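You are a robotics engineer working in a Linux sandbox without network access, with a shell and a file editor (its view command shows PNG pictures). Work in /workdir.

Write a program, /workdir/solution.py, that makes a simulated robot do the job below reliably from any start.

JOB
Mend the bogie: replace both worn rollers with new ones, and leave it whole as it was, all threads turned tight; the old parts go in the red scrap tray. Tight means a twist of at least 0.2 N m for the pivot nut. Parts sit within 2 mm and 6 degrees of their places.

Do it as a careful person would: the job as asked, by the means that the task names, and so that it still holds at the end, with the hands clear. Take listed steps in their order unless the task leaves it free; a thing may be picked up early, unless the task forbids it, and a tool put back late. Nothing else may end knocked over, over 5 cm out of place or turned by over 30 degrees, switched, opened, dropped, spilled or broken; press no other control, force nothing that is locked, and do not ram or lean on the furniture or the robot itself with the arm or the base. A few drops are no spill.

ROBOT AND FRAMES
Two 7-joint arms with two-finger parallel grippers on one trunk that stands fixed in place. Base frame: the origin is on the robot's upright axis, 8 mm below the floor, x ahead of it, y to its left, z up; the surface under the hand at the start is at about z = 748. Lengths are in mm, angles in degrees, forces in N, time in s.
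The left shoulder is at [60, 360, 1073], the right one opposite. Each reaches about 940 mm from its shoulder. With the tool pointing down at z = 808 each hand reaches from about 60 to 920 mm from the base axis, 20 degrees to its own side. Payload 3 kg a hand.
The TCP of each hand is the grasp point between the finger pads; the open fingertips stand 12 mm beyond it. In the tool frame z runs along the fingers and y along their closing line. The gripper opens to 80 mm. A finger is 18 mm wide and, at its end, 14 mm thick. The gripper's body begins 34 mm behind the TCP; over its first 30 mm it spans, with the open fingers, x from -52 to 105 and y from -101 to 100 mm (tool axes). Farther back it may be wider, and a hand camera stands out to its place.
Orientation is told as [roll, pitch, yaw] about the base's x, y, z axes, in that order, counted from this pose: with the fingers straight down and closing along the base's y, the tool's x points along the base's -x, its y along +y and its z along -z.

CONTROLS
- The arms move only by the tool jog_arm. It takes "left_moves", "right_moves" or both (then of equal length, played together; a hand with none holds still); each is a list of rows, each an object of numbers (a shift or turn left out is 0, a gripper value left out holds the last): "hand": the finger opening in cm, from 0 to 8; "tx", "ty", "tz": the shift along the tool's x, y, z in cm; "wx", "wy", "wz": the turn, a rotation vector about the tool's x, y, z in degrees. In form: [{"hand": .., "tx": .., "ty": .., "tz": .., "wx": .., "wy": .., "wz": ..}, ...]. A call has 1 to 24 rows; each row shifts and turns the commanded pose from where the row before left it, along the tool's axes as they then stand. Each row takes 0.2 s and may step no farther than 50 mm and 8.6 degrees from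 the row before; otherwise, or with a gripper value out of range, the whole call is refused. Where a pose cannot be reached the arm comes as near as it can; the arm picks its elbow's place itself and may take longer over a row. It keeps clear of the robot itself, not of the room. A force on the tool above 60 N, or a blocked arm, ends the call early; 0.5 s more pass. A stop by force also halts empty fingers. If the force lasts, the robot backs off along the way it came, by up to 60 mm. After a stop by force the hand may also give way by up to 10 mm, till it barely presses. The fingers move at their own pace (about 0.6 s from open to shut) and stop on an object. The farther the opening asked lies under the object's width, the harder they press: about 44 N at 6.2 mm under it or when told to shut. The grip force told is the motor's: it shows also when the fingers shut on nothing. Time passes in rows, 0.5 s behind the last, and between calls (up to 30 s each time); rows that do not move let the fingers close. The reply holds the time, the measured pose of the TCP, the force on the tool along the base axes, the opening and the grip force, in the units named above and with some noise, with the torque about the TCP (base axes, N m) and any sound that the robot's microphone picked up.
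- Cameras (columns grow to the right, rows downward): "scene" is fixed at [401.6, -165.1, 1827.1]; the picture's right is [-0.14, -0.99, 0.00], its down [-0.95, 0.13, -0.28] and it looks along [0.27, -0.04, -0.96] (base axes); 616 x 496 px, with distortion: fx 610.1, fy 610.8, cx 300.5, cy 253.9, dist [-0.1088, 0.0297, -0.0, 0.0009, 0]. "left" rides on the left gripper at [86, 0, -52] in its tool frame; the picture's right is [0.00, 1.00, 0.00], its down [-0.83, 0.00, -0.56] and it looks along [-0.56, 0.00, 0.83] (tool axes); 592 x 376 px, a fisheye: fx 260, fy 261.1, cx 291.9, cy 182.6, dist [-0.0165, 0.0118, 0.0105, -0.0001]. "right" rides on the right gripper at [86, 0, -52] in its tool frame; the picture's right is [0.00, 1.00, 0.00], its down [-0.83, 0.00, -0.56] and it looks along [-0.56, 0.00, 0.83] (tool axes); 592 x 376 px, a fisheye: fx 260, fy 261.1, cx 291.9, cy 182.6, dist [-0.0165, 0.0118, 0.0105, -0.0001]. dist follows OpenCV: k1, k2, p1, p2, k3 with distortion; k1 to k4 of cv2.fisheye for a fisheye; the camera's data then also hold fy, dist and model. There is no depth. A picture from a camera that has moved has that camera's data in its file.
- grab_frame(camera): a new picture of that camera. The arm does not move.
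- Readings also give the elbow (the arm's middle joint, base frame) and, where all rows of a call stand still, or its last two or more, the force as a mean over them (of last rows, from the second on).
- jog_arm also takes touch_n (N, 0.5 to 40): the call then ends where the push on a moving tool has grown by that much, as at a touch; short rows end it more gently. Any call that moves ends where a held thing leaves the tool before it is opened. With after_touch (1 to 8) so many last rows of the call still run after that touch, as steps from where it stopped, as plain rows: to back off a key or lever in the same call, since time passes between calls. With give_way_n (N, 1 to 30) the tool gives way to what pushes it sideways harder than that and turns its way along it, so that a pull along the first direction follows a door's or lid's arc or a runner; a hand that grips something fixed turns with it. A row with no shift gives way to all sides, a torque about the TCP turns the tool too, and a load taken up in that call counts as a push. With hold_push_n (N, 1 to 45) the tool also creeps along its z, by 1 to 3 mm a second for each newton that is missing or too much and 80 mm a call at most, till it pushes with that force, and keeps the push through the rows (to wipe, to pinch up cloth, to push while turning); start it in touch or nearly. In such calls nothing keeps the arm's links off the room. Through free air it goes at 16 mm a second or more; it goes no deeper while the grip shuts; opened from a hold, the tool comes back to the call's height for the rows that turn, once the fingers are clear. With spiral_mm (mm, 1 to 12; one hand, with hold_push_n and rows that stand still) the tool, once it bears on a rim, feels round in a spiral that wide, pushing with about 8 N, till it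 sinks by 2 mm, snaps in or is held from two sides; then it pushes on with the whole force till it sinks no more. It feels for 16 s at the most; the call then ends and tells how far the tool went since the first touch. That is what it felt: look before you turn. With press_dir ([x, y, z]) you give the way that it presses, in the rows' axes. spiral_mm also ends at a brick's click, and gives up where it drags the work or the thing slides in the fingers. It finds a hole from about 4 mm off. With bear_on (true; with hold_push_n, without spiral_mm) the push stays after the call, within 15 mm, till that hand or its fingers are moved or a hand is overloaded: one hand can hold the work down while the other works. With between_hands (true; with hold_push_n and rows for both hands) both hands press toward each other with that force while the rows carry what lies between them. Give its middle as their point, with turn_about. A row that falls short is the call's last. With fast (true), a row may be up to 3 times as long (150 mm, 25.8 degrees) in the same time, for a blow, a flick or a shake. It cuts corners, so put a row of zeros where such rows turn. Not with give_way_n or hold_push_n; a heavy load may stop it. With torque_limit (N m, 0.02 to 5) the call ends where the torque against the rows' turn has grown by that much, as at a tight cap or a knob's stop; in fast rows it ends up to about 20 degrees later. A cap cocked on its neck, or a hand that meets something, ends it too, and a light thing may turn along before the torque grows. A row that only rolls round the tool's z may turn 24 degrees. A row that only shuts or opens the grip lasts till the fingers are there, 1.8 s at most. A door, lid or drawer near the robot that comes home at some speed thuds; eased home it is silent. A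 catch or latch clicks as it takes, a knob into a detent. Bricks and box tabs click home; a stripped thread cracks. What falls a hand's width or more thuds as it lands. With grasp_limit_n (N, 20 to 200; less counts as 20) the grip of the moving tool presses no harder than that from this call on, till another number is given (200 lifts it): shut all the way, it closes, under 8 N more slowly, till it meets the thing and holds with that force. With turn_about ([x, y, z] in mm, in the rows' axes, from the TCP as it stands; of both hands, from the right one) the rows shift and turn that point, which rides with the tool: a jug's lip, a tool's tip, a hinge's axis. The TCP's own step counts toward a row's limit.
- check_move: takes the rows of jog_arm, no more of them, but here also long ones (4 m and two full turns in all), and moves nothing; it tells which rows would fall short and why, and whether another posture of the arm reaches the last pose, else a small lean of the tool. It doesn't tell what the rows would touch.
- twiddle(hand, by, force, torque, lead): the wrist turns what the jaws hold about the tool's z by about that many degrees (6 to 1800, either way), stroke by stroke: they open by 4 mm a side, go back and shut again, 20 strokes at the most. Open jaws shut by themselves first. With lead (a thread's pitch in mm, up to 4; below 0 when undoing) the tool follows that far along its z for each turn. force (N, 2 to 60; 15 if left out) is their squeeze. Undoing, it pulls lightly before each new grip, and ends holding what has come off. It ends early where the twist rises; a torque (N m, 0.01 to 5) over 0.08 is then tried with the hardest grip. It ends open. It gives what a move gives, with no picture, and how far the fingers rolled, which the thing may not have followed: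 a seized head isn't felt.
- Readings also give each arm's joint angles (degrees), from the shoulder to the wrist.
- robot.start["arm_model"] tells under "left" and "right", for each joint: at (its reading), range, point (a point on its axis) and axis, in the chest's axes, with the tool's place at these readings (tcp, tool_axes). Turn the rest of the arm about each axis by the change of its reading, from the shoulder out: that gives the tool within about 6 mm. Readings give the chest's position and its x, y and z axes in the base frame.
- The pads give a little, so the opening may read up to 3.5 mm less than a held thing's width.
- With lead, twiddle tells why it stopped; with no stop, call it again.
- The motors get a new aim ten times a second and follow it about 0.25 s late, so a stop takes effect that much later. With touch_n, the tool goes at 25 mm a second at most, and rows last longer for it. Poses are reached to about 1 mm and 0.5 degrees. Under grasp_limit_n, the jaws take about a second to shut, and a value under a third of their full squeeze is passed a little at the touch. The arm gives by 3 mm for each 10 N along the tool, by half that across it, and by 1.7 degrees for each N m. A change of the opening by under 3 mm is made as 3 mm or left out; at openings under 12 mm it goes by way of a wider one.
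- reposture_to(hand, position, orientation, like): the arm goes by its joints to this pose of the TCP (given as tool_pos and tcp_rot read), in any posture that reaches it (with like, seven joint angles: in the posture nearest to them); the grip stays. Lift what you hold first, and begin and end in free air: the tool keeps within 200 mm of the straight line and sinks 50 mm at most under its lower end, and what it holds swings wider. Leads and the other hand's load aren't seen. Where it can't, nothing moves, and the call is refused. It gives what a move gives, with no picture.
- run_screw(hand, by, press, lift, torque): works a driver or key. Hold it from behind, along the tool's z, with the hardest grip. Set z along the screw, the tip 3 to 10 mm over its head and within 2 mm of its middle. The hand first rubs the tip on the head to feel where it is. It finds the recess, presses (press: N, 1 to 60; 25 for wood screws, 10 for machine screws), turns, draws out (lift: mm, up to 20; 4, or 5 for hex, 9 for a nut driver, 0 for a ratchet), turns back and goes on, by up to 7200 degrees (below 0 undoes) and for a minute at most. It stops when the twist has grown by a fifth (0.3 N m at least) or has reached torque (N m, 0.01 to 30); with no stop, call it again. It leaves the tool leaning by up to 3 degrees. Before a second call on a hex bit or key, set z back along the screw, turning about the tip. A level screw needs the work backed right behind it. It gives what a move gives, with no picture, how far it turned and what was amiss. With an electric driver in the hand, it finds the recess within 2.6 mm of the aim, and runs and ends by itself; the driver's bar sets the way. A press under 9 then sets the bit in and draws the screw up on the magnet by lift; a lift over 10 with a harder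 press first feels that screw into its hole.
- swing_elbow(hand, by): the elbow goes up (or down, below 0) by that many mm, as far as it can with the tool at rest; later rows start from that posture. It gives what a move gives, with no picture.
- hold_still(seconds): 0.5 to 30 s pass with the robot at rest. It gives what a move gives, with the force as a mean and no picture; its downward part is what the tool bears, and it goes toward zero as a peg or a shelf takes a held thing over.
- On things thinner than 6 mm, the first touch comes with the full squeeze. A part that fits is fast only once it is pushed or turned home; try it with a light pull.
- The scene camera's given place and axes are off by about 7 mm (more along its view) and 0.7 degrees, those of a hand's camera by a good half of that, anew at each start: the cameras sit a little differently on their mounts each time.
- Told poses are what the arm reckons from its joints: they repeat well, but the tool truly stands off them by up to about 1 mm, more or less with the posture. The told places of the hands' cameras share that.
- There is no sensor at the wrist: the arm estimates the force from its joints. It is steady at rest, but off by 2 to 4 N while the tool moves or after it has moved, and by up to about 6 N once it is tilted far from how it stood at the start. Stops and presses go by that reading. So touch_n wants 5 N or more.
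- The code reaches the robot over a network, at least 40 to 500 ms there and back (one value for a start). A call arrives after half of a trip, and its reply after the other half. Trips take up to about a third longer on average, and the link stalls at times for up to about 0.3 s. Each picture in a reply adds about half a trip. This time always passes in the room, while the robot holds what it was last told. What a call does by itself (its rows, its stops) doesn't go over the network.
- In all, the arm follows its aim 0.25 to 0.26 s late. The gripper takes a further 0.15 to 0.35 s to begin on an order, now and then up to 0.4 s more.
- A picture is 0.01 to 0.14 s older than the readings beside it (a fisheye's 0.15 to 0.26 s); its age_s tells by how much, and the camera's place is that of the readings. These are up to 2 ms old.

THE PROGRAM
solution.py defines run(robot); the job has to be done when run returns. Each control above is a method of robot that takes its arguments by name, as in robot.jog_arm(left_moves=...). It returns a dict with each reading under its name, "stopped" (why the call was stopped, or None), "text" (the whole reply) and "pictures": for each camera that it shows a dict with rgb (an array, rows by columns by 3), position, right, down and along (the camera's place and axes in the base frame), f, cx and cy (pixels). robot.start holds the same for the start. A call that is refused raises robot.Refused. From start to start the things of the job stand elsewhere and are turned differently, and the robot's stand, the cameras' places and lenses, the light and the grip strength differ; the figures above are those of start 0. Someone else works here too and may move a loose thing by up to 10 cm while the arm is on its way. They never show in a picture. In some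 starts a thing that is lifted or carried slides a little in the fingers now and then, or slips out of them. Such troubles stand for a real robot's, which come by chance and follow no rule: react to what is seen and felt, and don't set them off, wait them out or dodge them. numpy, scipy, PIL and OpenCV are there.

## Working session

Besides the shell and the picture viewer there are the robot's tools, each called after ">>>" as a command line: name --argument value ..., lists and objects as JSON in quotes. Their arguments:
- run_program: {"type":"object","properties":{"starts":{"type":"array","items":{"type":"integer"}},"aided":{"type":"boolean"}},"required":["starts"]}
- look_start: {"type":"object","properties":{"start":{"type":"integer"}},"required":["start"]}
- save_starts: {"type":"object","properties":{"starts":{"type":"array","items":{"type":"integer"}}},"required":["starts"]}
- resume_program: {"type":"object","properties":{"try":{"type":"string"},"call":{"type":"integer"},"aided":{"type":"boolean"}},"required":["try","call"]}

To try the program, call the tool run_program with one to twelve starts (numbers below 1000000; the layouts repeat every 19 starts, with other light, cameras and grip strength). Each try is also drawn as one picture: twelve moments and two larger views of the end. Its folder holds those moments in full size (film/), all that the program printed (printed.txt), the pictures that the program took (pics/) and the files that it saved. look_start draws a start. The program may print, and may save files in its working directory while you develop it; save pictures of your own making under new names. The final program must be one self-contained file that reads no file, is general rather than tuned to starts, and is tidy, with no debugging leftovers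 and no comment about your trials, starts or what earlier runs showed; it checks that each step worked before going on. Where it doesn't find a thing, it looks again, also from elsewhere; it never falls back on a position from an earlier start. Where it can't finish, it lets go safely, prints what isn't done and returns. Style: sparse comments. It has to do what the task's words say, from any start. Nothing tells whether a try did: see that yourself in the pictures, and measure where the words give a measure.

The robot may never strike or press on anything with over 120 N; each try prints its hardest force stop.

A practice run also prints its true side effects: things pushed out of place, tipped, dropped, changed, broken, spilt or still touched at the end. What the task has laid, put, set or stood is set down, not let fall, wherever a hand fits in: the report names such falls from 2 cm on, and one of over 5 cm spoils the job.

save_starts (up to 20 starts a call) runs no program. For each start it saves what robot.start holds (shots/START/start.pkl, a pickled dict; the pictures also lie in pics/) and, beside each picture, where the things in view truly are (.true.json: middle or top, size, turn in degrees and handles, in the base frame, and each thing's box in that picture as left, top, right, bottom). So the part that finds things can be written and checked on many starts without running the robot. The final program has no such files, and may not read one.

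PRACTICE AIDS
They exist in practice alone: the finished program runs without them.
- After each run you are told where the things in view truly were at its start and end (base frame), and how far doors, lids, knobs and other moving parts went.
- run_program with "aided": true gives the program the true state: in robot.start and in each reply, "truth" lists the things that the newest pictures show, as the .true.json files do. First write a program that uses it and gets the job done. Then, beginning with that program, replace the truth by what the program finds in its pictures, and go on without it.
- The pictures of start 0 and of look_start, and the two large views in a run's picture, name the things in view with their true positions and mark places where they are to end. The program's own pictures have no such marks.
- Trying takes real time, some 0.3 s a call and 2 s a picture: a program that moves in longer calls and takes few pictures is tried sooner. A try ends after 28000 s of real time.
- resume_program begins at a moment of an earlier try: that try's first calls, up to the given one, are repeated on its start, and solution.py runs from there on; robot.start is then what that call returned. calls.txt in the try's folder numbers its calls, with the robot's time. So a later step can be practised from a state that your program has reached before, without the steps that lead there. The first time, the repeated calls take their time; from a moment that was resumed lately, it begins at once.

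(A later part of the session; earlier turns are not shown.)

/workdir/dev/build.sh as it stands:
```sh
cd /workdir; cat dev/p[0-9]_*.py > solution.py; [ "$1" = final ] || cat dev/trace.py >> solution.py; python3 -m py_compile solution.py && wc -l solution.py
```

```bash
cd /workdir; sed -n 1,380p dev/p5_job.py
```

```text
CRUISE = 200.0
WORK_AREA = (720, 0), (330, 640)

# Where an item is to go: poses() lists the choices, entry is how far it slides over a pin,
# watch is an item to be looked at first, and toll weighs against a place that is only a stop on the way.
Goal = namedtuple("Goal", "poses reached entry watch toll", defaults=(0, None, 0))


class Item:
    """A loose part. seats are its places on the bogie; lost means that pose is only where it was last known."""

    def __init__(self, part, pose, seats=(), seated=False):
        self.part, self.pose, self.seats, self.seated = part, pose, seats, seated
        self.lost = False
        self.missed_at = []


def variants(part, pose):
    """The poses that look the same as this one."""
    if part is PLATE:
        return [pose]
    spins = range(0, 360, 60 if part is NUT else 15)
    return [Pose(pose.p, pose.R @ flip @ spin(a)) for flip in (np.eye(3), ON_SIDE @ ON_SIDE) for a in spins]


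def grips(item, cramped=False):
    """Tool poses at which the jaws can close on the item; many more, and shallower, for a cramped place."""
    part, (p, R) = item.part, item.pose
    upright = lean(R) < 45
    yaw = bearing(R[:, 0 if upright else 2])
    if part is PLATE:
        return [Pose(p + UP * (FINGERTIP + 1.2 - part.height / 2), aim(yaw + a)) for a in (0, 180)]
    if part is NUT and upright:
        return [Pose(p + UP * (FINGERTIP + 2 - part.height / 2), aim(yaw + a)) for a in range(0, 360, 60)]
    if not upright:
        return [Pose(p + UP * 5, aim(yaw + a, tilt)) for a in (0, 180) for tilt in (-55, 0, 18, 35)]
    if cramped:
        return [Pose(p + UP * 23, aim(a, tilt)) for a in range(0, 360, 5) for tilt in range(-54, 43, 3)]
    return [Pose(p + UP * 18, aim(a, tilt)) for a in range(0, 360, 15) for tilt in (0, 10, 18, 25, 32, -25, -35, -48)]


def places_of(goals):
    return [(goal, pose) for goal in goals if not (goal.watch and goal.watch.lost) for pose in goal.poses()]


def leeway(part):
    """How far a part may have slid down in the jaws."""
    return 9 + part.height / 4


def opening_for(part):
    return min(80, part.width + 25)


class Job:
    def __init__(self, robot):
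        self.robot = robot
        readings = dict(robot.start)
        self.arms = [Arm(robot, hand, readings) for hand in ("left", "right")]
        self.bench = BENCH
        self.items = []
        self.main = self.bogie = self.map = None
        self.nut = self.plate = self.tray = None
        self.worn, self.new = [], []

    # Getting about

    @property
    def cruise(self):
        return self.bench + CRUISE

    def park(self, arm):
        if not arm.is_at(arm.home, 10):
            self.fly(arm, arm.home)

    def safe_height(self, arm, goal):
        """The tool's height for a level way; a load is carried no higher than it needs to pass over the stud."""
        if not arm.load:
            return self.cruise
        points = np.vstack([hand_points(arm.opening), arm.held.place(arm.load.part.hull)])
        lowest = min(np.min(points @ R[2]) for R in (arm.pose.R, goal.R))
        return self.bench + STUD_TOP + leeway(arm.load.part) - lowest

    def fly(self, arm, goal, opening=None):
        height = self.safe_height(arm, goal)
        arm.rise(height)
        arm.move(goal.at_height(max(goal.p[2], height)), opening=opening)

    def travel(self, arm, goal, opening=None, within=3.0):
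        for other in self.arms:
            if other is not arm:
                self.park(other)
        if apart(arm.pose, goal) > 12 or norm(rotvec(arm.pose.R.T @ goal.R)) > 12:
            self.fly(arm, goal, opening)
        if not arm.is_at(goal, within / 2):
            arm.move(goal, opening=opening, within=within)

    def nearest_arm(self, point):
        return min(self.arms, key=lambda arm: norm(arm.shoulder - point) + 100 * arm.is_at(arm.home, 10))

    def view_of(self, point, arm, swing=0, height=None):
        self.travel(arm, arm.viewpoint(point, height or self.cruise + 10 - point[2], swing), 80)
        return arm.look()

    def overview(self, attempt):
        """Pictures of the whole bench from both hands; each attempt takes them from elsewhere."""
        x, y, yaw = ((560, 260, -15), (620, 170, 10), (540, 440, -35))[attempt % 3]
        views = []
        for arm in self.arms:
            self.travel(arm, Pose(vec(x, y * arm.side, 1110), aim(yaw * arm.side, 15)), 80)
            views.append(arm.look())
        return views

    # Finding things

    def survey(self):
        for attempt in range(3):
            views = self.overview(attempt)
            ways = [way for dz in (-15, -5, 5) for way in rests(PLATE, BENCH + PLATE_TOP - PLATE.height + dz)]
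            for match in search(PLATE, views, ways, WORK_AREA, loose_z=10)[:2]:
                close = self.measure_bogie(match.pose) if match.contrast > 0.35 else None
                if close:
                    return self.take_stock(views + close)
        raise Trouble("the bogie cannot be found")

    def measure_bogie(self, plate):
        """Places the bogie and both hand cameras from close pictures of the side plate and one touch."""
        self.main, helper = sorted(self.arms, key=lambda arm: norm(arm.shoulder - plate.p))
        aside = [self.view_of(plate.p, helper, swing * helper.side, height) for swing, height in ((0, 150), (-35, 100))]
        views = [self.view_of(plate.p, self.main, 0, 140)]
        plate = fit(PLATE, plate, views, [10, 10, 6, 0, 0, 5], spans=(20, 14, 8, 5, 3))
        if agreement(PLATE, plate, views) < 0.45:
            return None
        plate = Pose(plate.p, spin(wrap(bearing(plate.R[:, 0]) - 90, 180) + 90))
        facing = bearing(plate.R[:, 0]) - 90
        for swing, height in ((-130, 105), (-90, 70), (-35, 70), (30, 70)):
            self.main.move(Pose(plate.p + UP * height, aim(facing + swing * self.main.side)), within=1.9)
            views.append(self.main.look())
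            plate = fit(PLATE, plate, views, [5, 5, 8, 0, 0, 5], spans=(20, 14, 8, 5, 3, 3), calibrate=True)
        if agreement(PLATE, plate, views) < 0.6:
            return None
        self.main.move(Pose(plate.p + UP * 40, aim(facing)), opening=46, within=1.9)
        if not self.main.creep(self.main.pose.raised(-40)):
            raise Trouble("the side plate cannot be felt")
        top = self.main.pose.p[2] - FINGERTIP
        self.main.rise(top + 60)
        if abs(top - plate.p[2] - PLATE.height / 2) > 8:
            raise Trouble("the side plate is not where it is seen")
        plate = plate.at_height(top - PLATE.height / 2)
        plate = fit(PLATE, plate, views, [5, 5, 0, 0, 0, 5], spans=(10, 6, 4, 3, 3), calibrate=True)
        fit(PLATE, plate, aside, [0.3, 0.3, 0.3, 0, 0, 0], spans=(20, 14, 8, 5, 3, 3), calibrate=True)
        self.bench = top - PLATE_TOP
        self.bogie = plate.at_height(self.bench)
        return views + aside

    def take_stock(self, views):
        bogie = self.bogie
        plate_seat = bogie.raised(PLATE_TOP - PLATE.height / 2)
        nut_seat = bogie.raised(PLATE_TOP + THREAD_LENGTH + NUT.height / 2)
        pins = [bogie @ Pose(vec(side * PIN_OFFSET, 0, ROLLER_SEAT + NEW.height / 2), np.eye(3)) for side in (-1, 1)]
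        self.plate = Item(PLATE, plate_seat, [plate_seat], seated=True)
        self.nut = Item(NUT, nut_seat, [nut_seat], seated=True)
        self.worn = [Item(WORN, pin, [pin], seated=True) for pin in pins]
        self.tray = Item(TRAY, bogie)
        self.new = [Item(NEW, bogie, pins) for _ in pins]
        self.items = [self.plate, self.nut, *self.worn]
        self.map = BenchMap(views, self.bench, self.solids(), bogie.p)
        for item in (self.tray, *self.new):
            if not self.recognise(item, views[:2], WORK_AREA):
                self.comb_bench(item)
            self.items.append(item)
        self.new.sort(key=lambda item: -min(norm(item.pose.p - arm.shoulder) for arm in self.arms))
        self.map = BenchMap(views, self.bench, self.solids(), bogie.p)

    def solids(self, *without):
        known = [item for item in self.items if item not in without and not item.lost
                 and all(arm.load is not item for arm in self.arms)]
        return frame_solids(self.bogie) + [s for item in known for s in solids_of(item.part, item.pose)]

    def in_tray(self, pose, margin=0):
        return bool(np.all(np.abs(self.tray.pose.inverse().place(pose.p)[:2]) < TRAY_HALF - margin))

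    def is_free(self, item, pose):
        """Whether no like part is known to be there."""
        return all(other is item or other.lost or other.part is not item.part or apart(other.pose, pose) > 40
                   for other in self.items)

    def recognise(self, item, views, area):
        """Seeks the item on its seats and in an area of the bench; in three views, however it may have fallen."""
        part, solids = item.part, self.solids(item)
        for view in views:
            view.solids = solids
        for seat in item.seats:
            if self.is_free(item, seat) and sits_at(part, seat, views):
                item.pose, item.seated, item.lost = seat, True, False
                return True

        def possible(point):
            mirage = sum(norm((point - place.p)[:2]) < 15 for place in item.missed_at) > 1
            return self.map.holds(point) and not inside(point[None], solids)[0] and not mirage

        matches = search(part, views, rests(part, self.bench), area, possible)
        if len(views) > 2 and part is not TRAY:
            matches += search(part, views, leans(part, self.bench), area, possible)
            for level in (20, PLATE_TOP):
                matches += search(part, views, rests(part, self.bench + level), (self.bogie.p[:2], (90, 90)))
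        for _, agreed, score, pose in sorted(matches, key=lambda match: -match.merit):
            if len(views) < 3 and part is not TRAY and self.in_tray(pose):
                pose = fit(part, pose.raised(TRAY_FLOOR), views, sliding(part, pose, 10))
                agreed = agreement(part, pose, views)
            outline = pose.place(part.hull)
            clear = inside(outline, solids, -3).mean() < 0.2 and outline[:, 2].min() > self.bench - 6
            if agreed > 0.45 and score > 0.3 and clear and self.is_free(item, pose):
                item.pose, item.seated, item.lost = pose, False, False
                return True
        return False

    def comb_bench(self, item):
        for attempt in range(3):
            if self.recognise(item, self.overview(attempt), WORK_AREA):
                return
        item.missed_at.clear()
        raise Trouble(f"the {item.part.name} cannot be found")

    def find(self, item):
        """Looks for an item from three sides where it was last known, and then wherever an overview shows it."""
        for _ in range(6):
            spot, item.lost = item.pose.at_height(self.bench), True
            arm = self.nearest_arm(spot.p)
            views = [self.view_of(spot.p, arm, swing * arm.side) for swing in (-80, 0, 80)]
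            if not self.recognise(item, views, (spot.p[:2], (250, 250))):
                item.missed_at.append(spot)
                self.comb_bench(item)
            elif apart(spot, item.pose) < 80:
                return

    def follow(self, item, view):
        """Updates the item's pose from a picture; tells whether it still lies about where it was."""
        before, view.solids = item.pose, self.solids(item)
        pose = fit(item.part, before, [view], sliding(item.part, before, 6), spans=(12, 8, 5, 3, 3))
        if agreement(item.part, pose, [view]) < (0.55 if item.part is NUT else 0.4):
            item.lost = True
            raise Trouble(f"the {item.part.name} is no longer where it was")
        item.pose = pose
        return apart(before, pose) < 10 and norm(rotvec(before.R.T @ pose.R)) < 10

    # Choosing grips and places

    def effort(self, arm, tool, hand, solids, slack=0):
        """How awkward a tool pose is; infinite if it is out of reach or the hand would hit something."""
        stretches = arm.stretch(tool), arm.stretch(tool.at_height(self.cruise))
        if max(stretches) > LONGEST_STRETCH + slack or min(stretches) < SHORTEST_STRETCH - 5 * slack:
            return np.inf
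        if abs(arm.roll(tool)) > 145 + slack or tool.R[2, 2] > -0.5:
            return np.inf
        points = np.vstack([tool.place(hand), arm.wrist(tool) + WRIST_UNDERSIDE])
        low = points[points[:, 2] < max(points[:, 2].min(), self.bench + STUD_TOP) + 20]
        clearance = np.maximum(gaps(low, solids), 4 * (low[:, 2:] - np.array(solids)[:, -1])).min(0)
        if clearance.min() < 3 - slack or low[:, 2].min() < self.bench + 0.5 - slack:
            return np.inf
        room = np.min(self.map.room(points) + 0.25 * (points[:, 2] - self.bench))
        mishaps = sum(apart(pose, tool) < 30 and norm(rotvec(pose.R.T @ tool.R)) < 20 for pose in arm.mishaps)
        return (lean(tool.R) / 12 + max(0, max(stretches) - 660) / 15 + ((arm.roll(tool) - 25) / 90) ** 2
                + np.sum(np.maximum(0, 22 - clearance) ** 2) / 60 + max(0, 20 - room) / 6 + 10 * mishaps)

    def best_place(self, arm, item, held, places, slack=0):
        """The least effort, with its goal and pose, among (goal, pose) pairs."""
        hand, solids, to_tool = hand_points(opening_for(item.part)), self.solids(item), held.inverse()
        options = [(goal.toll + self.effort(arm, pose @ to_tool, hand, solids, slack), goal, pose) for goal, pose in places]
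        return min(options, key=lambda option: option[0], default=(np.inf, None, None))

    def best_grip(self, item, places):
        """The arm and the grip that suit both the place where the item lies and one of the others."""
        hand, solids = hand_points(opening_for(item.part)), self.solids(item)
        least, best = np.inf, None
        for cramped in (False, True):
            options = [(self.effort(arm, grip, hand, solids) + 3 * cramped, arm, grip)
                       for grip in grips(item, cramped) for arm in self.arms]
            for effort, arm, grip in sorted(options, key=lambda option: option[0])[:150]:
                if effort < least:
                    worthwhile = [(goal, pose) for goal, pose in places if effort + goal.toll < least]
                    effort += self.best_place(arm, item, grip.inverse() @ item.pose, worthwhile)[0]
                if effort < least:
                    least, best = effort, (arm, grip)
            if least < 12:
                break
        return best

    def free_spots(self, item, count=3):
        """Bare places on the bench near the bogie; a roller's should suit both arms."""
        points = self.bogie.p + lattice((-300, 0), (-300, 300), (0, 0), step=20)
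        size = np.hypot(*item.part.hull[:, :2].T).max()
        room = np.minimum(gaps(points, self.solids(item)).min(1), self.map.room(points) - 30) - size
        arms = self.arms if item.part.hull is ROLLER_HULL else [self.main]
        reach = np.max([np.linalg.norm((points - arm.shoulder)[:, :2], axis=1) for arm in arms], 0)
        merit = (np.minimum(room, 70) - 0.15 * np.linalg.norm(points - self.bogie.p, axis=1)
                 - np.maximum(reach - 700, 0) / len(arms) ** 2)
        spots = []
        for k in np.argsort(-merit):
            if room[k] > 5 and len(spots) < count and all(norm(points[k] - spot) > 50 for spot in spots):
                spots.append(points[k])
        return spots

    def on_bench(self, item, upright=True, toll=0):
        def poses():
            ways = [Pose(UP * (item.part.height if upright else item.part.width) / 2, spin(yaw) @ R)
                    for yaw in range(0, 360, 30) for R in ([np.eye(3), ON_SIDE @ ON_SIDE] if upright else [ON_SIDE])]
            return [Pose(spot + way.p, way.R) for spot in self.free_spots(item) for way in ways]

        return Goal(poses, lambda: not item.seated, toll=toll)

    def into_tray(self, item):
        def poses():
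            z = TRAY_FLOOR + (WORN.height - TRAY.height) / 2
            spots = [self.tray.pose @ Pose(vec(x, y, z), np.eye(3)) for x in (-52, 52) for y in (0, -25, 25)]
            others = [other.pose for other in self.items if other is not item and other is not self.tray]
            room = [min(apart(spot, other) for other in others) for spot in spots]
            spots = [spot for spot, r in zip(spots, room) if r >= min(90, max(room))][:6:2]
            return [pose for spot in spots for pose in variants(WORN, spot)]

        return Goal(poses, lambda: self.in_tray(item.pose, 25), watch=self.tray)

    def onto_bogie(self, item):
        def poses():
            return [pose for seat in item.seats if self.is_free(item, seat) for pose in variants(item.part, seat)]

        top = PLATE_TOP if item.part is NEW else STUD_TOP
        entry = self.bench + top - (item.seats[0].p[2] - item.part.height / 2)
        return Goal(poses, lambda: item.seated, entry)

    # Moving parts

    def transfer(self, item, goal):
        """Brings the item to the goal, by way of the bench if one grip does not suit both places or gave trouble."""
        troubles, toll, regrip = [], 8, False
        for _ in range(16):
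            stops = [self.on_bench(item, True, toll), self.on_bench(item, False, toll + 30)]
            arm = next((arm for arm in self.arms if arm.load is item), None)
            try:
                if not arm:
                    for sought in (goal.watch, item):
                        if sought and sought.lost:
                            self.find(sought)
                    if goal.reached():
                        return
                    arm, regrip = self.pick(item, [goal] + stops), False
                if arm:
                    self.put(arm, stops if regrip else [goal] + stops)
                    toll += 15
            except Trouble as trouble:
                troubles.append(str(trouble))
                regrip = True
                self.recover()
                if troubles.count(str(trouble)) > 3:
                    break
        raise Trouble(f"the {item.part.name} could not be brought to its place ({'; '.join(set(troubles))})")

    def recover(self):
        for arm in self.arms:
            if not arm.load:
                arm.jaws(max(arm.opening, 50))
            arm.rise(self.cruise, 20)
            if arm.is_twisted():
                arm.untwist()

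    def pick(self, item, goals):
        """Takes the item and returns the arm, or None if it has been moved meanwhile."""
        if item is self.nut and item.seated:
            return self.unscrew()
        plan = self.best_grip(item, places_of(goals))
        if not plan:
            item.lost = not item.seated
            raise Trouble(f"no hand can get at the {item.part.name}")
        arm, grip = plan
        part, held = item.part, grip.inverse() @ item.pose
        opening = opening_for(part)
        if not item.seated:
            back = (self.cruise - grip.p[2]) / grip.R[2, 2] * (lean(grip.R) < 40)
            self.travel(arm, Pose(grip.p + grip.R[:, 2] * back, grip.R).at_height(self.cruise), opening)
            if not self.follow(item, arm.look()):
```

```bash
cd /workdir; sed -n 381,800p dev/p5_job.py; cat dev/trace.py
```

```text
                return None
        self.travel(arm, (item.pose @ held.inverse()).raised(55), opening, within=1.9)
        if not item.seated and not self.follow(item, arm.look()):
            return None
        grip = item.pose @ held.inverse()
        arm.move(grip.raised(42), within=1.5)
        if arm.creep(grip) and arm.pose.p[2] > grip.p[2] + 2.5:
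            raise arm.mishap(grip, f"the fingers touched something on the way to the {part.name}")
        if not item.seated and part is not NUT and not self.follow(item, arm.look()):
            return None
        arm.jaws(0)
        if not -4 < arm.opening - part.width < 5:
            arm.jaws(opening)
            item.lost = True
            raise Trouble(f"the jaws did not close on the {part.name}")
        self.lift(arm, item)
        return arm

    def lift(self, arm, item):
        held = arm.pose.inverse() @ item.pose
        arm.load, arm.held = item, Pose(held.p * [1, 0, 1], held.R)
        height, was_seated, item.seated = self.safe_height(arm, arm.pose), item.seated, False
        arm.rise(height if was_seated else arm.pose.p[2] + 20, 10)
        arm.rise(height)

    def check_grip(self, arm):
        """Measures how far the load has slid in the jaws; returns the picture."""
        part, tool, view = arm.load.part, arm.pose, arm.look()
        twist = float(part is PLATE)
        slides = [(0, z, 0) for z in range(-part.height // 10, part.height // 2 + 1, 2 + part.height // 15)]
        stages = [(slides, [0.3 if part is NUT else 0.7, 0.3, 4, 0.1, 0.1, twist], 0.38)]
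        if part is not NUT:
            stages.append((list(product((-9, 0, 9), (0, 9), (-12, 0, 12))), [4, 0.4, 4, 0.5, 6, 3 * twist], 0.55))
        for offsets, freedom, enough in stages:
            starts = [tool @ Pose(vec(x, 0, z), turn([0, pitch, 0])) @ arm.held for x, z, pitch in [(0, 0, 0)] + offsets]
            fits = [fit(part, start, [view], freedom, tool.R, spans=(14, 10, 6, 4, 3)) for start in starts]
            scores = [agreement(part, pose, [view]) for pose in fits]
            scores[0] += 0.05
            if max(scores) > enough:
                arm.held = tool.inverse() @ fits[int(np.argmax(scores))]
                break
        return view

    def put(self, arm, goals):
        item = arm.load
        effort, goal, pose = self.best_place(arm, item, arm.held, places_of(goals), slack=3)
        if effort == np.inf:
            raise Trouble(f"there is no place for the {item.part.name}")
        self.fly(arm, pose @ arm.held.inverse())
        view = self.check_grip(arm)
        if goal.watch:
            view.screens.append((arm.pose @ arm.held).place(item.part.hull))
            view.open = view.open_pixels()
            if not self.follow(goal.watch, view):
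                return
        lookout = goal.entry + leeway(item.part) + 20 * bool(goal.watch)
        arm.move((pose @ arm.held.inverse()).raised(lookout), within=1.9)
        self.check_grip(arm)
        tool = pose @ arm.held.inverse()
        if not arm.is_at(tool.raised(lookout), 1.0):
            arm.move(tool.raised(lookout), within=1.0)
        touched = arm.creep(tool.raised(-8))
        if goal.entry and arm.pose.p[2] > tool.p[2] + 1.5:
            arm.feel_in()
        slack = 3 if goal.entry else 6
        if abs(arm.pose.p[2] - tool.p[2]) > slack:
            self.check_grip(arm)
        if not touched or abs((arm.pose @ arm.held).p[2] - pose.p[2]) > slack:
            raise arm.mishap(tool, f"the {item.part.name} did not come to rest where it should")
        item.pose = pose if goal.entry else Pose((arm.pose @ arm.held).p, pose.R).at_height(pose.p[2])
        item.seated, arm.load = bool(goal.entry), None
        arm.jaws(opening_for(item.part))
        arm.rise(arm.pose.p[2] + 25, 8)
        arm.rise(arm.pose.p[2] + 40)
        view = arm.look()
        if not item.seated:
            self.follow(item, view)
        elif item is not self.nut and not sits_at(item.part, pose, [view]):
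            item.lost = True

    # The nut

    def see_nut(self):
        """Looks at the nut on the stud and returns its gap above the side plate."""
        arm, stud = self.main, self.bogie.raised(PLATE_TOP + NUT.height / 2)
        for swing in (-90, -30, -130):
            facing = bearing(stud.R[:, 0]) - 90
            self.travel(arm, Pose(stud.p + UP * 58, aim(facing + swing * arm.side)), 50, within=1.9)
            views = [arm.look()]
            fits = [fit(NUT, Pose(stud.p + UP * gap, spin(yaw)), views, [0.3, 0.3, 3, 0, 0, 10], spans=(4, 3, 3))
                    for gap in range(0, 16, 3) for yaw in range(0, 60, 12)]
            pose = max(fits, key=lambda pose: agreement(NUT, pose, views))
            pose = fit(NUT, pose, views, [0.3, 0.3, 3, 0, 0, 10], spans=(3, 3, 3, 3))
            if agreement(NUT, pose, views) > 0.62:
                self.nut.pose = stud.at_height(max(pose.p[2], stud.p[2]))._replace(R=pose.R)
                return pose.p[2] - stud.p[2]
        self.nut.lost = True
        raise Trouble("the nut is not seen on the stud")

    def straddle_nut(self, above=1.0):
        """Sets the open jaws round the flats of the nut on the stud."""
        arm = self.main
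        grip = min(grips(self.nut), key=lambda grip: abs(arm.roll(grip))).raised(above)
        arm.move(grip.raised(25), opening=44, within=1.5)
        arm.creep(grip)
        if not arm.is_at(grip, 3):
            raise Trouble("the fingers do not get round the nut")
        if apart(arm.pose, grip) > 0.6:
            arm.move(grip, within=0.8)

    def draw_nut(self):
        """Pulls lightly at the straddled nut and lifts it away if it is off its thread."""
        arm, start = self.main, self.main.pose
        arm.jaws(0)
        if not 21 < arm.opening < 30 or arm.creep(start.raised(8), touch=10):
            arm.move(start, opening=44)
            return False
        self.nut.pose = Pose(arm.pose.p - UP * 8, spin(yaw_of(arm.pose.R) + 30 * (arm.opening > 26.5)))
        self.lift(arm, self.nut)
        return True

    def unscrew(self):
        arm = self.main
        for _ in range(6):
            gap = self.see_nut()
            self.straddle_nut()
            if gap > THREAD_LENGTH - 1.5 and self.draw_nut():
                return arm
            stopped = arm.call("twiddle", hand=arm.hand, by=-1800, force=45, lead=-2) or ""
            if "come off" in stopped and self.draw_nut():
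                return arm
            if "too hard" in stopped and gap > THREAD_LENGTH / 2:
                arm.call("twiddle", hand=arm.hand, by=180, force=25, lead=2, torque=0.3)
            arm.jaws(44)
            arm.rise(arm.pose.p[2] + 30)
        raise Trouble("the nut does not come off")

    def nut_holds(self):
        """Turns the nut with the hardest grip; a tight one stays, and its corners spread the jaws."""
        arm = self.main
        self.straddle_nut(0)
        arm.jaws(0)
        on_flats = arm.opening
        arm.jog([{"wz": 2.0}] * 10 + [STILL] * 2)
        spread = arm.opening - on_flats
        arm.jaws(44)
        arm.rise(arm.pose.p[2] + 30)
        return spread > 1.2

    def tighten(self):
        arm = self.main
        for _ in range(10):
            try:
                self.transfer(self.nut, self.onto_bogie(self.nut))
                gap = self.see_nut()
                if gap < 1.5 and self.nut_holds():
                    return
                if gap < 1.5:
                    self.see_nut()
                self.straddle_nut(2.5 if gap < 7 else 1.0)
                arm.call("twiddle", hand=arm.hand, by=1800, force=25, lead=2, torque=0.4)
                arm.jaws(44)
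                arm.rise(arm.pose.p[2] + 30)
            except Trouble:
                self.recover()
        raise Trouble("the nut does not get tight")

    # The job

    def open_bogie(self):
        for item in (self.nut, self.plate):
            self.transfer(item, self.on_bench(item))

    def scrap_rollers(self):
        for item in self.worn:
            self.transfer(item, self.into_tray(item))

    def rebuild(self):
        for item in (*self.new, self.plate):
            self.transfer(item, self.onto_bogie(item))

    def check_tray(self):
        view = self.view_of(self.tray.pose.p, self.nearest_arm(self.tray.pose.p))
        for item in (self.tray, *self.worn):
            with suppress(Trouble):
                self.follow(item, view)
        self.scrap_rollers()

    def steps(self):
        return [("find the bogie and the parts", self.survey),
                ("take off the nut and the side plate", self.open_bogie),
                ("put the worn rollers in the tray", self.scrap_rollers),
                ("fit the new rollers and the side plate", self.rebuild),
                ("fit the nut and turn it tight", self.tighten),
                ("check the scrap tray", self.check_tray)]

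    def withdraw(self):
        for arm in self.arms:
            try:
                if arm.load:
                    self.put(arm, [self.on_bench(arm.load), self.on_bench(arm.load, False, 30)])
                self.park(arm)
            except Trouble as trouble:
                print(f"The {arm.hand} arm could not withdraw: {trouble}")


def run(robot):
    job = Job(robot)
    steps = job.steps()
    try:
        while steps:
            steps[0][1]()
            steps.pop(0)
        print("The bogie is mended.")
    except Trouble as trouble:
        print(f"Stopped because {trouble}. Not done: {'; '.join(name for name, _ in steps)}.")
    job.withdraw()


# ---- development tracing (not part of the final program)
import pickle as _pk, traceback as _tb, time as _time
_LOG=[]; _TXT=open('trace.txt','w'); _S={'n':0,'truth':{},'t':0,'views':0}
def _say(*a):
    print(*a,file=_TXT); _TXT.flush()
def _f(v,d=1): return '['+' '.join('%.*f'%(d,x) for x in v)+']'
def _P(p): return '%s y%.1f l%.1f'%(_f(p.p),bearing(p.R[:,0]),lean(p.R))
class _Proxy:
    def __init__(s,r): s.r=r; s.start=r.start; s.Refused=r.Refused
    def __getattr__(s,name):
        def f(**k):
            o=getattr(s.r,name)(**k); _S['n']+=1
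            _LOG.append((name,k,{a:b for a,b in o.items() if a not in('scene','left','right')}))
            if name=='grab_frame':
                _S['views']+=1; tr=o.get('truth') or []
                _S['truth']=tr
                _say('%d   pic#%d %s'%(_S['n'],_S['views']-1,k['camera']),'; '.join('%s %s y%.0f t%.0f'%(t['name'],_f(t['centre'],0),t['yaw'],t['tilt']) for t in tr if 'centre' in t and _S.get((t['name'],tuple(t['centre'])))is None))
                for t in tr:
                    if 'centre' in t: _S[(t['name'],tuple(t['centre']))]=1
            elif 'left_tool_pos' in o:
                h=k.get('hand') or ('left' if 'left_moves' in k else 'right'); _S['t']=o['t']
                _say('%d   %s t%.0f %s %s %s w%.1f F%s q%s %s %s'%(_S['n'],name,o['t'],h[0],_f(o[h+'_tool_pos']),_f(o[h+'_tcp_rot']),o[h+'_gripper_width'],_f(o[h+'_force'],0),_f(o[h+'_joint angles'],0),
                     {a:b for a,b in k.items() if not a.endswith('moves') and a not in('hand','press_dir')} or '',('STOP '+o['stopped'].replace('stopped in row','r').replace(' (right hand)','').replace(' (left hand)','').replace('the force on the tool changed by as much as was asked','touch').split('; the commanded')[0][:150] if o['stopped'] else '')+(' SOUND %s'%[(a,b) for a,b in o.items() if 'sound' in a or 'hear' in a or 'micro' in a] if any('sound' in a or 'hear' in a or 'micro' in a for a in o) else '')+(' rolled %s'%o['fingers rolled'] if 'fingers rolled' in o else '')))
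            return o
        return f
def _err(part,pose):
    nm={'scrap tray':'red steel tray'}.get(part.name,part.name); c=[t for t in _S['truth'] if t['name']==nm and 'centre' in t]
    if not c: return ''
    t=min(c,key=lambda t:norm(pose.p-t['centre']))
    return 'ERR %s dy%.1f tilt%.0f'%(_f(pose.p-t['centre']),wrap(bearing(pose.R[:,0])-t['yaw'],60 if part is NUT else 180) if part.name in('pivot nut','side plate','scrap tray') else 0,t['tilt'])
def _wrap(cls,name,after=None):
    g=getattr(cls,name)
    def f(self,*a,**k):
        if after is None: _say('>>',name,' '.join(x.part.name for x in a if isinstance(x,Item)))
        try: r=g(self,*a,**k)
        except Trouble as e:
            if not getattr(e,'told',0): e.told=1; _say('!! TROUBLE in',name,':',e); _S['tr']=_S.get('tr',0)+1; _S['tr']<9 and print('t%.0f TROUBLE'%_S['t'],name,str(e)[:110])
            raise
        if after: _say('--',name,after(self,r,*a,**k))
        return r
    setattr(cls,name,f)
_ag=agreement
_LAST={}
_look=Arm.look
def _l(self):
    v=_look(self); _LAST['v']=v; return v
Arm.look=_l
for _n in ('survey','transfer','pick','put','find','comb_bench','unscrew','tighten','recover','withdraw'): _wrap(Job,_n)
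def _q(part,pose,views): return '%s ag%.2f co%.2f %s'%(_P(pose),_ag(part,pose,views),contrast(part,pose,views)[0],_err(part,pose))
_wrap(Job,'follow',lambda s,r,i,v:'%s %s %s'%(i.part.name,r,_q(i.part,i.pose,[v])))
_wrap(Job,'recognise',lambda s,r,i,v,*a:'%s %s seated=%s %s'%(i.part.name,r,i.seated,_q(i.part,i.pose,v)))
_sa=sits_at
def sits_at(p,seat,v):
    r=_sa(p,seat,v); _say('-- sits_at %s %s %s'%(p.name,r,_q(p,fit(p,seat,v,[1,1,3,0,0,3]),v))); return r
_wrap(Job,'check_grip',lambda s,r,a:'held %s %s | %s'%(_f(a.held.p),_f(rotvec(a.held.R)),_q(a.load.part,a.pose@a.held,[r])))
_wrap(Job,'see_nut',lambda s,r:'gap %.1f %s'%(r,_q(NUT,s.nut.pose,[_LAST['v']])))
_wrap(Job,'nut_holds',lambda s,r:str(r))
_wrap(Job,'measure_bogie',lambda s,r,p:'%s mounts %s %s'%(r and _q(PLATE,s.bogie.raised(104),r[:5]),_f(s.arms[0].mount,2),_f(s.arms[1].mount,2))+(' helper ag %.2f'%_ag(PLATE,s.bogie.raised(104),r[5:]) if r else ''))
_wrap(Job,'best_grip',lambda s,r,i,p:r and '%s %s yaw %.0f tilt %.0f'%(r[0].hand,_f(r[1].p),yaw_of(r[1].R),lean(r[1].R)))
_run=run; _init=Job.__init__
def _i(self,r): _init(self,r); _S['job']=self
Job.__init__=_i
def run(robot):
    try: _run(_Proxy(robot))
    except Exception: _say(_tb.format_exc()); raise
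    finally:
        j=_S['job']; _pk.dump(_LOG,open('log.pkl','wb'))
        _pk.dump(dict(mounts={a.hand:a.mount for a in j.arms},bogie=j.bogie and tuple(j.bogie)),open('state.pkl','wb'))
```

```bash
cd /workdir; cat dev/dropper.py dev/find_test.py dev/plan_test.py dev/ed.py dev/ctx.sh; cat dev/lib.py dev/util.py
```

```text
# ---- development: forced drops
_rng=np.random.default_rng(); _D={'armed':{}, 'n':0}
_jog=Arm.jog
def _exposed(j,part,p):
    r=np.hypot(*part.hull[:,:2].T).max() if part is not PLATE else 25
    q=j.bogie.inverse().place(p); t=np.abs(j.tray.pose.inverse().place(p)[:2])-TRAY_HALF
    return (abs(q[0])<77+r*.7 and abs(q[1])<60+r*.7) or abs(t.max())<r*.8
def _dj(self,rows,**o):
    j=_S['job']
    if self.load and not o and len(rows)>3 and _D['armed'].get(id(self.load),0)<DROPS_PER_ITEM and self.load.part.name in DROP_PARTS and _D['n']<DROPS_MAX:
        t=self.pose; P=[t@self.held]
        for r in rows:
            t=t@Pose(vec(*(10*r.get(k,0) for k in('tx','ty','tz'))),turn([r.get(k,0) for k in('wx','wy','wz')])); P.append(t@self.held)
        if apart(P[0],P[-1])>60 and _rng.random()<DROP_P:
            ks=[k for k in range(min(len(rows),21)) if _exposed(j,self.load.part,P[k].p) or _rng.random()<DROP_ANY]
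            if ks:
                k=int(_rng.choice(ks)); rows=[dict(r) for r in rows[:k+2]]; rows[k]['hand']=min(8,self.opening/10+1.0)
                _D['armed'][id(self.load)]=_D['armed'].get(id(self.load),0)+1; _D['n']+=1
                _say('## DROP',self.load.part.name,_f(j.bogie.inverse().place(P[k].p),0))
                self.call('jog_arm',**{self.hand+'_moves':rows}); return _jog(self,[{'hand':0}])
    return _jog(self,rows,**o)
Arm.jog=_dj
import sys; sys.path.insert(0,'dev')
from lib import *
import lib,re
class R: pass
def job_of(run):
    ps=pics(run); st=pickle.load(open(run+'/state.pkl','rb')); M=st['mounts']; M['scene']=np.zeros(6)
    r=R(); r.start=pickle.load(open('shots/0/start.pkl','rb')); j=Job(r); j.bogie=Pose(*st['bogie']); j.bench=j.bogie.p[2]
    j.main=min(j.arms,key=lambda a:norm(a.shoulder-j.bogie.p))
    V=[mkview(p,M) for p in ps[:9]]; j.take_stock(V[:2]+V[4:9]+V[2:4]); return j,ps,M
if __name__=='__main__':
  out=[]
  for run in sorted(glob.glob('runs/017_*'))[int(sys.argv[1])::2]:
    j,ps,M=job_of(run)
    for n in sorted(int(re.findall(r'items(\d+)',f)[0]) for f in glob.glob(run+'/items*.pkl')):
        L=pickle.load(open(run+'/items%d.pkl'%n,'rb'))
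        for i,(nm,pose,lost,seated,me) in zip(j.items,L):
            i.pose=Pose(*pose); i.lost=lost; i.seated=seated
            if me: item=i
        if len(sys.argv)>2 and sys.argv[2] not in item.part.name: continue
        V=[mkview(p,M) for p in ps[n-4:n-1]]; spot=item.pose; t0=time.time()
        ok=j.recognise(item,V,(spot.p[:2],(250,250))); dt=time.time()-t0
        c=[t for p in ps[n-1:n-5:-1] for t in p[2] if t['name']==item.part.name and all(o is item or o.lost or o.part is not item.part or norm(o.pose.p-t['centre'])>12 for o in j.items)]
        t=c[0] if c else None
        s='%s #%d %s d%s'%(run[14:],n,item.part.name[:4],t and '%.0f'%norm((spot.p-t['centre'])[:2]))
        if ok: s+=' %s err %s lean %.0f/%s z%.0f ag%.2f co%.2f'%('SEAT' if item.seated else '',t and (item.pose.p-t['centre']).round(0).astype(int),lean(item.pose.R),t and min(t['tilt'],180-t['tilt']),item.pose.p[2]-j.bench,agreement(item.part,item.pose,V,135),contrast(item.part,item.pose,V)[0])
        else: s+=' NONE'
        print(s,'%.0fs'%dt,flush=True)
        if ok: out.append((run,n,[(tuple(i.pose),i.lost,i.seated,i is item) for i in j.items]))
  if len(sys.argv)<3: pickle.dump(out,open('dev/found%s.pkl'%sys.argv[1],'wb'))
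from lib import *
class R: pass
class Wall:
    def __init__(s,b,x): s.b=b; s.x=x
    def holds(s,p): return True
    def room(s,p): return np.minimum(s.x-p[...,0],p[...,0]-(s.b[0]-290))
for k in range(19):
    st=pickle.load(open(f'shots/{k}/start.pkl','rb')); al={}
    for f in glob.glob(f'shots/{k}/pics/*.true.json'):
        for t in json.load(open(f))['things']:
            if 'centre' in t: al[(t['name'],tuple(t['centre']))]=t
    g=lambda n:[Pose(np.array(t['centre']),spin(t['yaw'])) for t in al.values() if t['name']==n]
    r=R(); r.start=st; j=Job(r); pl=g('side plate')[0]; pl=Pose(pl.p,spin(wrap(bearing(pl.R[:,0])-90,180)+90)); j.bench=pl.p[2]-104; j.bogie=pl.at_height(j.bench); j.main=min(j.arms,key=lambda a:norm(a.shoulder-pl.p))
    q=(g('red steel tray') or [j.bogie@Pose(vec(-220,0,18),np.eye(3))])+(g('new roller')+[j.bogie@Pose(vec(300,30,30),np.eye(3))])[:2]
    def rec(item,*a): item.pose=q.pop(0); return True
    j.recognise=rec; BenchMap=lambda *a:Wall(pl.p,max(pl.p[0]+130,max(p.p[0] for p in g('new roller'))+50))
    import lib; lib.BenchMap=BenchMap
    j.take_stock([]); out=[]; t0=time.time()
    j.nut.seated=False; j.nut.pose=Pose(j.free_spots(j.nut)[0]+UP*7.5,np.eye(3)); out.append('nut@%s'%(j.nut.pose.p-pl.p)[:2].round())
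    for item,mk in [(j.plate,j.on_bench)]+[(w,j.into_tray) for w in j.worn]+[(w,j.onto_bogie) for w in j.new+[j.plate,j.nut]]:
        goal=mk(item)
        for n in range(3):
            pl_=places_of([goal,j.on_bench(item,True,8+15*n),j.on_bench(item,False,38+15*n)]); b=j.best_grip(item,pl_)
            if not b: out.append('FAIL '+item.part.name); break
            arm,grip=b; held=grip.inverse()@item.pose; e0=j.effort(arm,grip,hand_points(opening_for(item.part)),j.solids(item)); e,gl,p=j.best_place(arm,item,held,pl_); gi=gl is not goal
            out.append('%s:%s%s t%.0f y%.0f>%.0f (%.0f,%.0f)'%(item.part.name[:4],arm.hand[0],'*' if gi else '',lean(grip.R),wrap(yaw_of(grip.R)),wrap(yaw_of((p@held.inverse()).R)),e0,e))
            item.pose=p; item.seated=bool(gl.entry)
            if gi==0: break
    print(k,' | '.join(out),'%.1fs'%(time.time()-t0))
def sub(f,a,b):
    f='/workdir/dev/'+f; s=open(f).read(); assert s.count(a)==1,(f,a,s.count(a)); open(f,'w').write(s.replace(a,b))
def between(f,a,b,new):
    f='/workdir/dev/'+f; s=open(f).read(); i=s.index(a); j=s.index(b,i) if b else len(s); open(f,'w').write(s[:i]+new+s[j:])
#!/bin/sh
# usage: ctx.sh run before after
grep -B$2 -A$3 TROUBLE runs/$1/trace.txt | sed -E 's/ q\[[^]]*\]//; s/jog_arm/j/' | cut -c1-${4:-190}
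import glob
for f in sorted(glob.glob('/workdir/dev/p[0-9]_*.py'))+['/workdir/dev/util.py']: exec(compile(open(f).read(),f,'exec'))
import pickle,json,glob,time
def draw(view,items,sc=2,mask=False):
    im=np.ascontiguousarray(view.lens['rgb'][:,:,::-1]).copy()
    im=np.clip(im*(120/np.median(im)),0,255).astype(np.uint8)
    if mask: im[view.open==0]=im[view.open==0]//2+np.array([60,0,60],np.uint8)
    im=cv2.resize(im,None,fx=sc,fy=sc,interpolation=cv2.INTER_CUBIC)
    for part,pose in items:
        P,n=contour(part,pose,view); uv=(view.project(pose.place(P))+0.5)*sc-0.5
        for u in uv: cv2.circle(im,tuple(int(round(x)) for x in u),1 if sc>1 else 0,(0,255,0),-1)
    return im
def crop(im,view,p,w,h,sc=2):
    u,v=(view.project(p)*sc).astype(int); u=np.clip(u,w//2,im.shape[1]-w//2); v=np.clip(v,h//2,im.shape[0]-h//2)
    return im[v-h//2:v+h//2,u-w//2:u+w//2].copy()
def label(im,t):
    cv2.putText(im,t,(3,14),0,0.5,(0,0,0),3); cv2.putText(im,t,(3,14),0,0.5,(0,255,255),1); return im
def sheet(ims,cols,path='v/a.png'):
    ims=list(ims)
    while len(ims)%cols: ims.append(ims[0]*0)
    cv2.imwrite(path,np.vstack([np.hstack(ims[k:k+cols]) for k in range(0,len(ims),cols)]))
def pics(run):
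    L=pickle.load(open(run+'/log.pkl','rb')); out=[]; last=None
    for n,k,o in L:
        if n=='grab_frame': out.append((k['camera'],o['pictures'][k['camera']],o.get('truth'),last))
        elif 'left_tool_pos' in o: last=o
    return out
def truths(ps,name):
    T={}
    for p in ps:
        for t in p[2]:
            if t['name']==name: T[tuple(t.get('centre',t.get('top')))]=t
    return list(T.values())
def tool(last,h): return Pose(np.array(last[h+'_tool_pos']),Rotation.from_euler('xyz',last[h+'_tcp_rot'],degrees=True).as_matrix()@FINGERS_DOWN)
def mkview(p,M):
    if p[0]=='scene': return View(p[1],M[p[0]])
    t=tool(p[3],p[0])
    return View(p[1],M[p[0]],[t.place(lattice(*box,step=200)) for box in HAND_BAR+finger_boxes(p[3][p[0]+'_gripper_width'])])
np.set_printoptions(precision=2,suppress=True,linewidth=200)
```

View /workdir/start0/pics/000_scene.png

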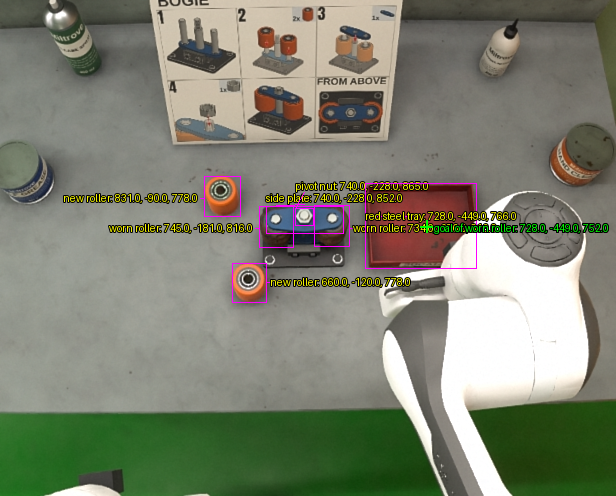

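```bash
cd /workdir; for r in 014 016; do for d in runs/${r}_*; do echo $d $(grep -c "slipped out" $d/trace.txt) $(grep -h "slipped out" $d/trace.txt | sed 's/!! TROUBLE in//' | tr '\n' ';'); done; done; cat dev/slides.py
```

```text
runs/014_start10 0
runs/014_start13 0
runs/014_start14 0
runs/014_start16 0
runs/014_start17 0
runs/014_start18 0
runs/014_start3 0
runs/014_start4 0
runs/014_start6 0
runs/014_start7 0
runs/014_start8 0
runs/014_start9 0
runs/016_start10 1 put : the side plate slipped out;
runs/016_start11 1 put : the pivot nut slipped out;
runs/016_start12 0
runs/016_start13 0
runs/016_start15 0
runs/016_start16 0
runs/016_start18 0
runs/016_start19 4 put : the worn roller slipped out; pick : the side plate slipped out; put : the side plate slipped out; transfer : the side plate could not be brought to its place (the side plate slipped out; no hand can get at the side plate);
runs/016_start20 0
runs/016_start21 1 pick : the side plate slipped out;
runs/016_start4 3 put : the worn roller slipped out; pick : the worn roller slipped out; recover : the worn roller slipped out;
runs/016_start7 0
import sys,re,glob
for f in sorted(sum([glob.glob('runs/%s*/trace.txt'%a) for a in sys.argv[1:]],[])):
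    last=None; t=''
    for l in open(f):
        m=re.search(r' t(\d+) ',l)
        if m and l[0].isdigit() and 'pic#' not in l: t=m.group(1)
        if l.startswith('>> pick'): last=None; nm=l[8:].strip()
        if l.startswith('-- check_grip'):
            h=[float(x) for x in re.search(r'held \[(.*?)\]',l).group(1).split()]
            exp={'pivot nut':8,'side plate':8}.get(nm,17)
            if (last and max(abs(a-b) for a,b in zip(h,last))>2) or (not last and abs(h[2]-exp)>3): print(f[5:-10],'t'+t,nm,'SLIDE',last,l[14:].strip()[:150])
            last=h
        if 'False' in l and l.startswith('-- follow') or 'TROUBLE' in l and 'come off' not in l and 'no hand' not in l: print(f[5:-10],'t'+t,l.strip()[:150])
```

```bash
cd /workdir; sh dev/build.sh
```

```text
1344 solution.py
```

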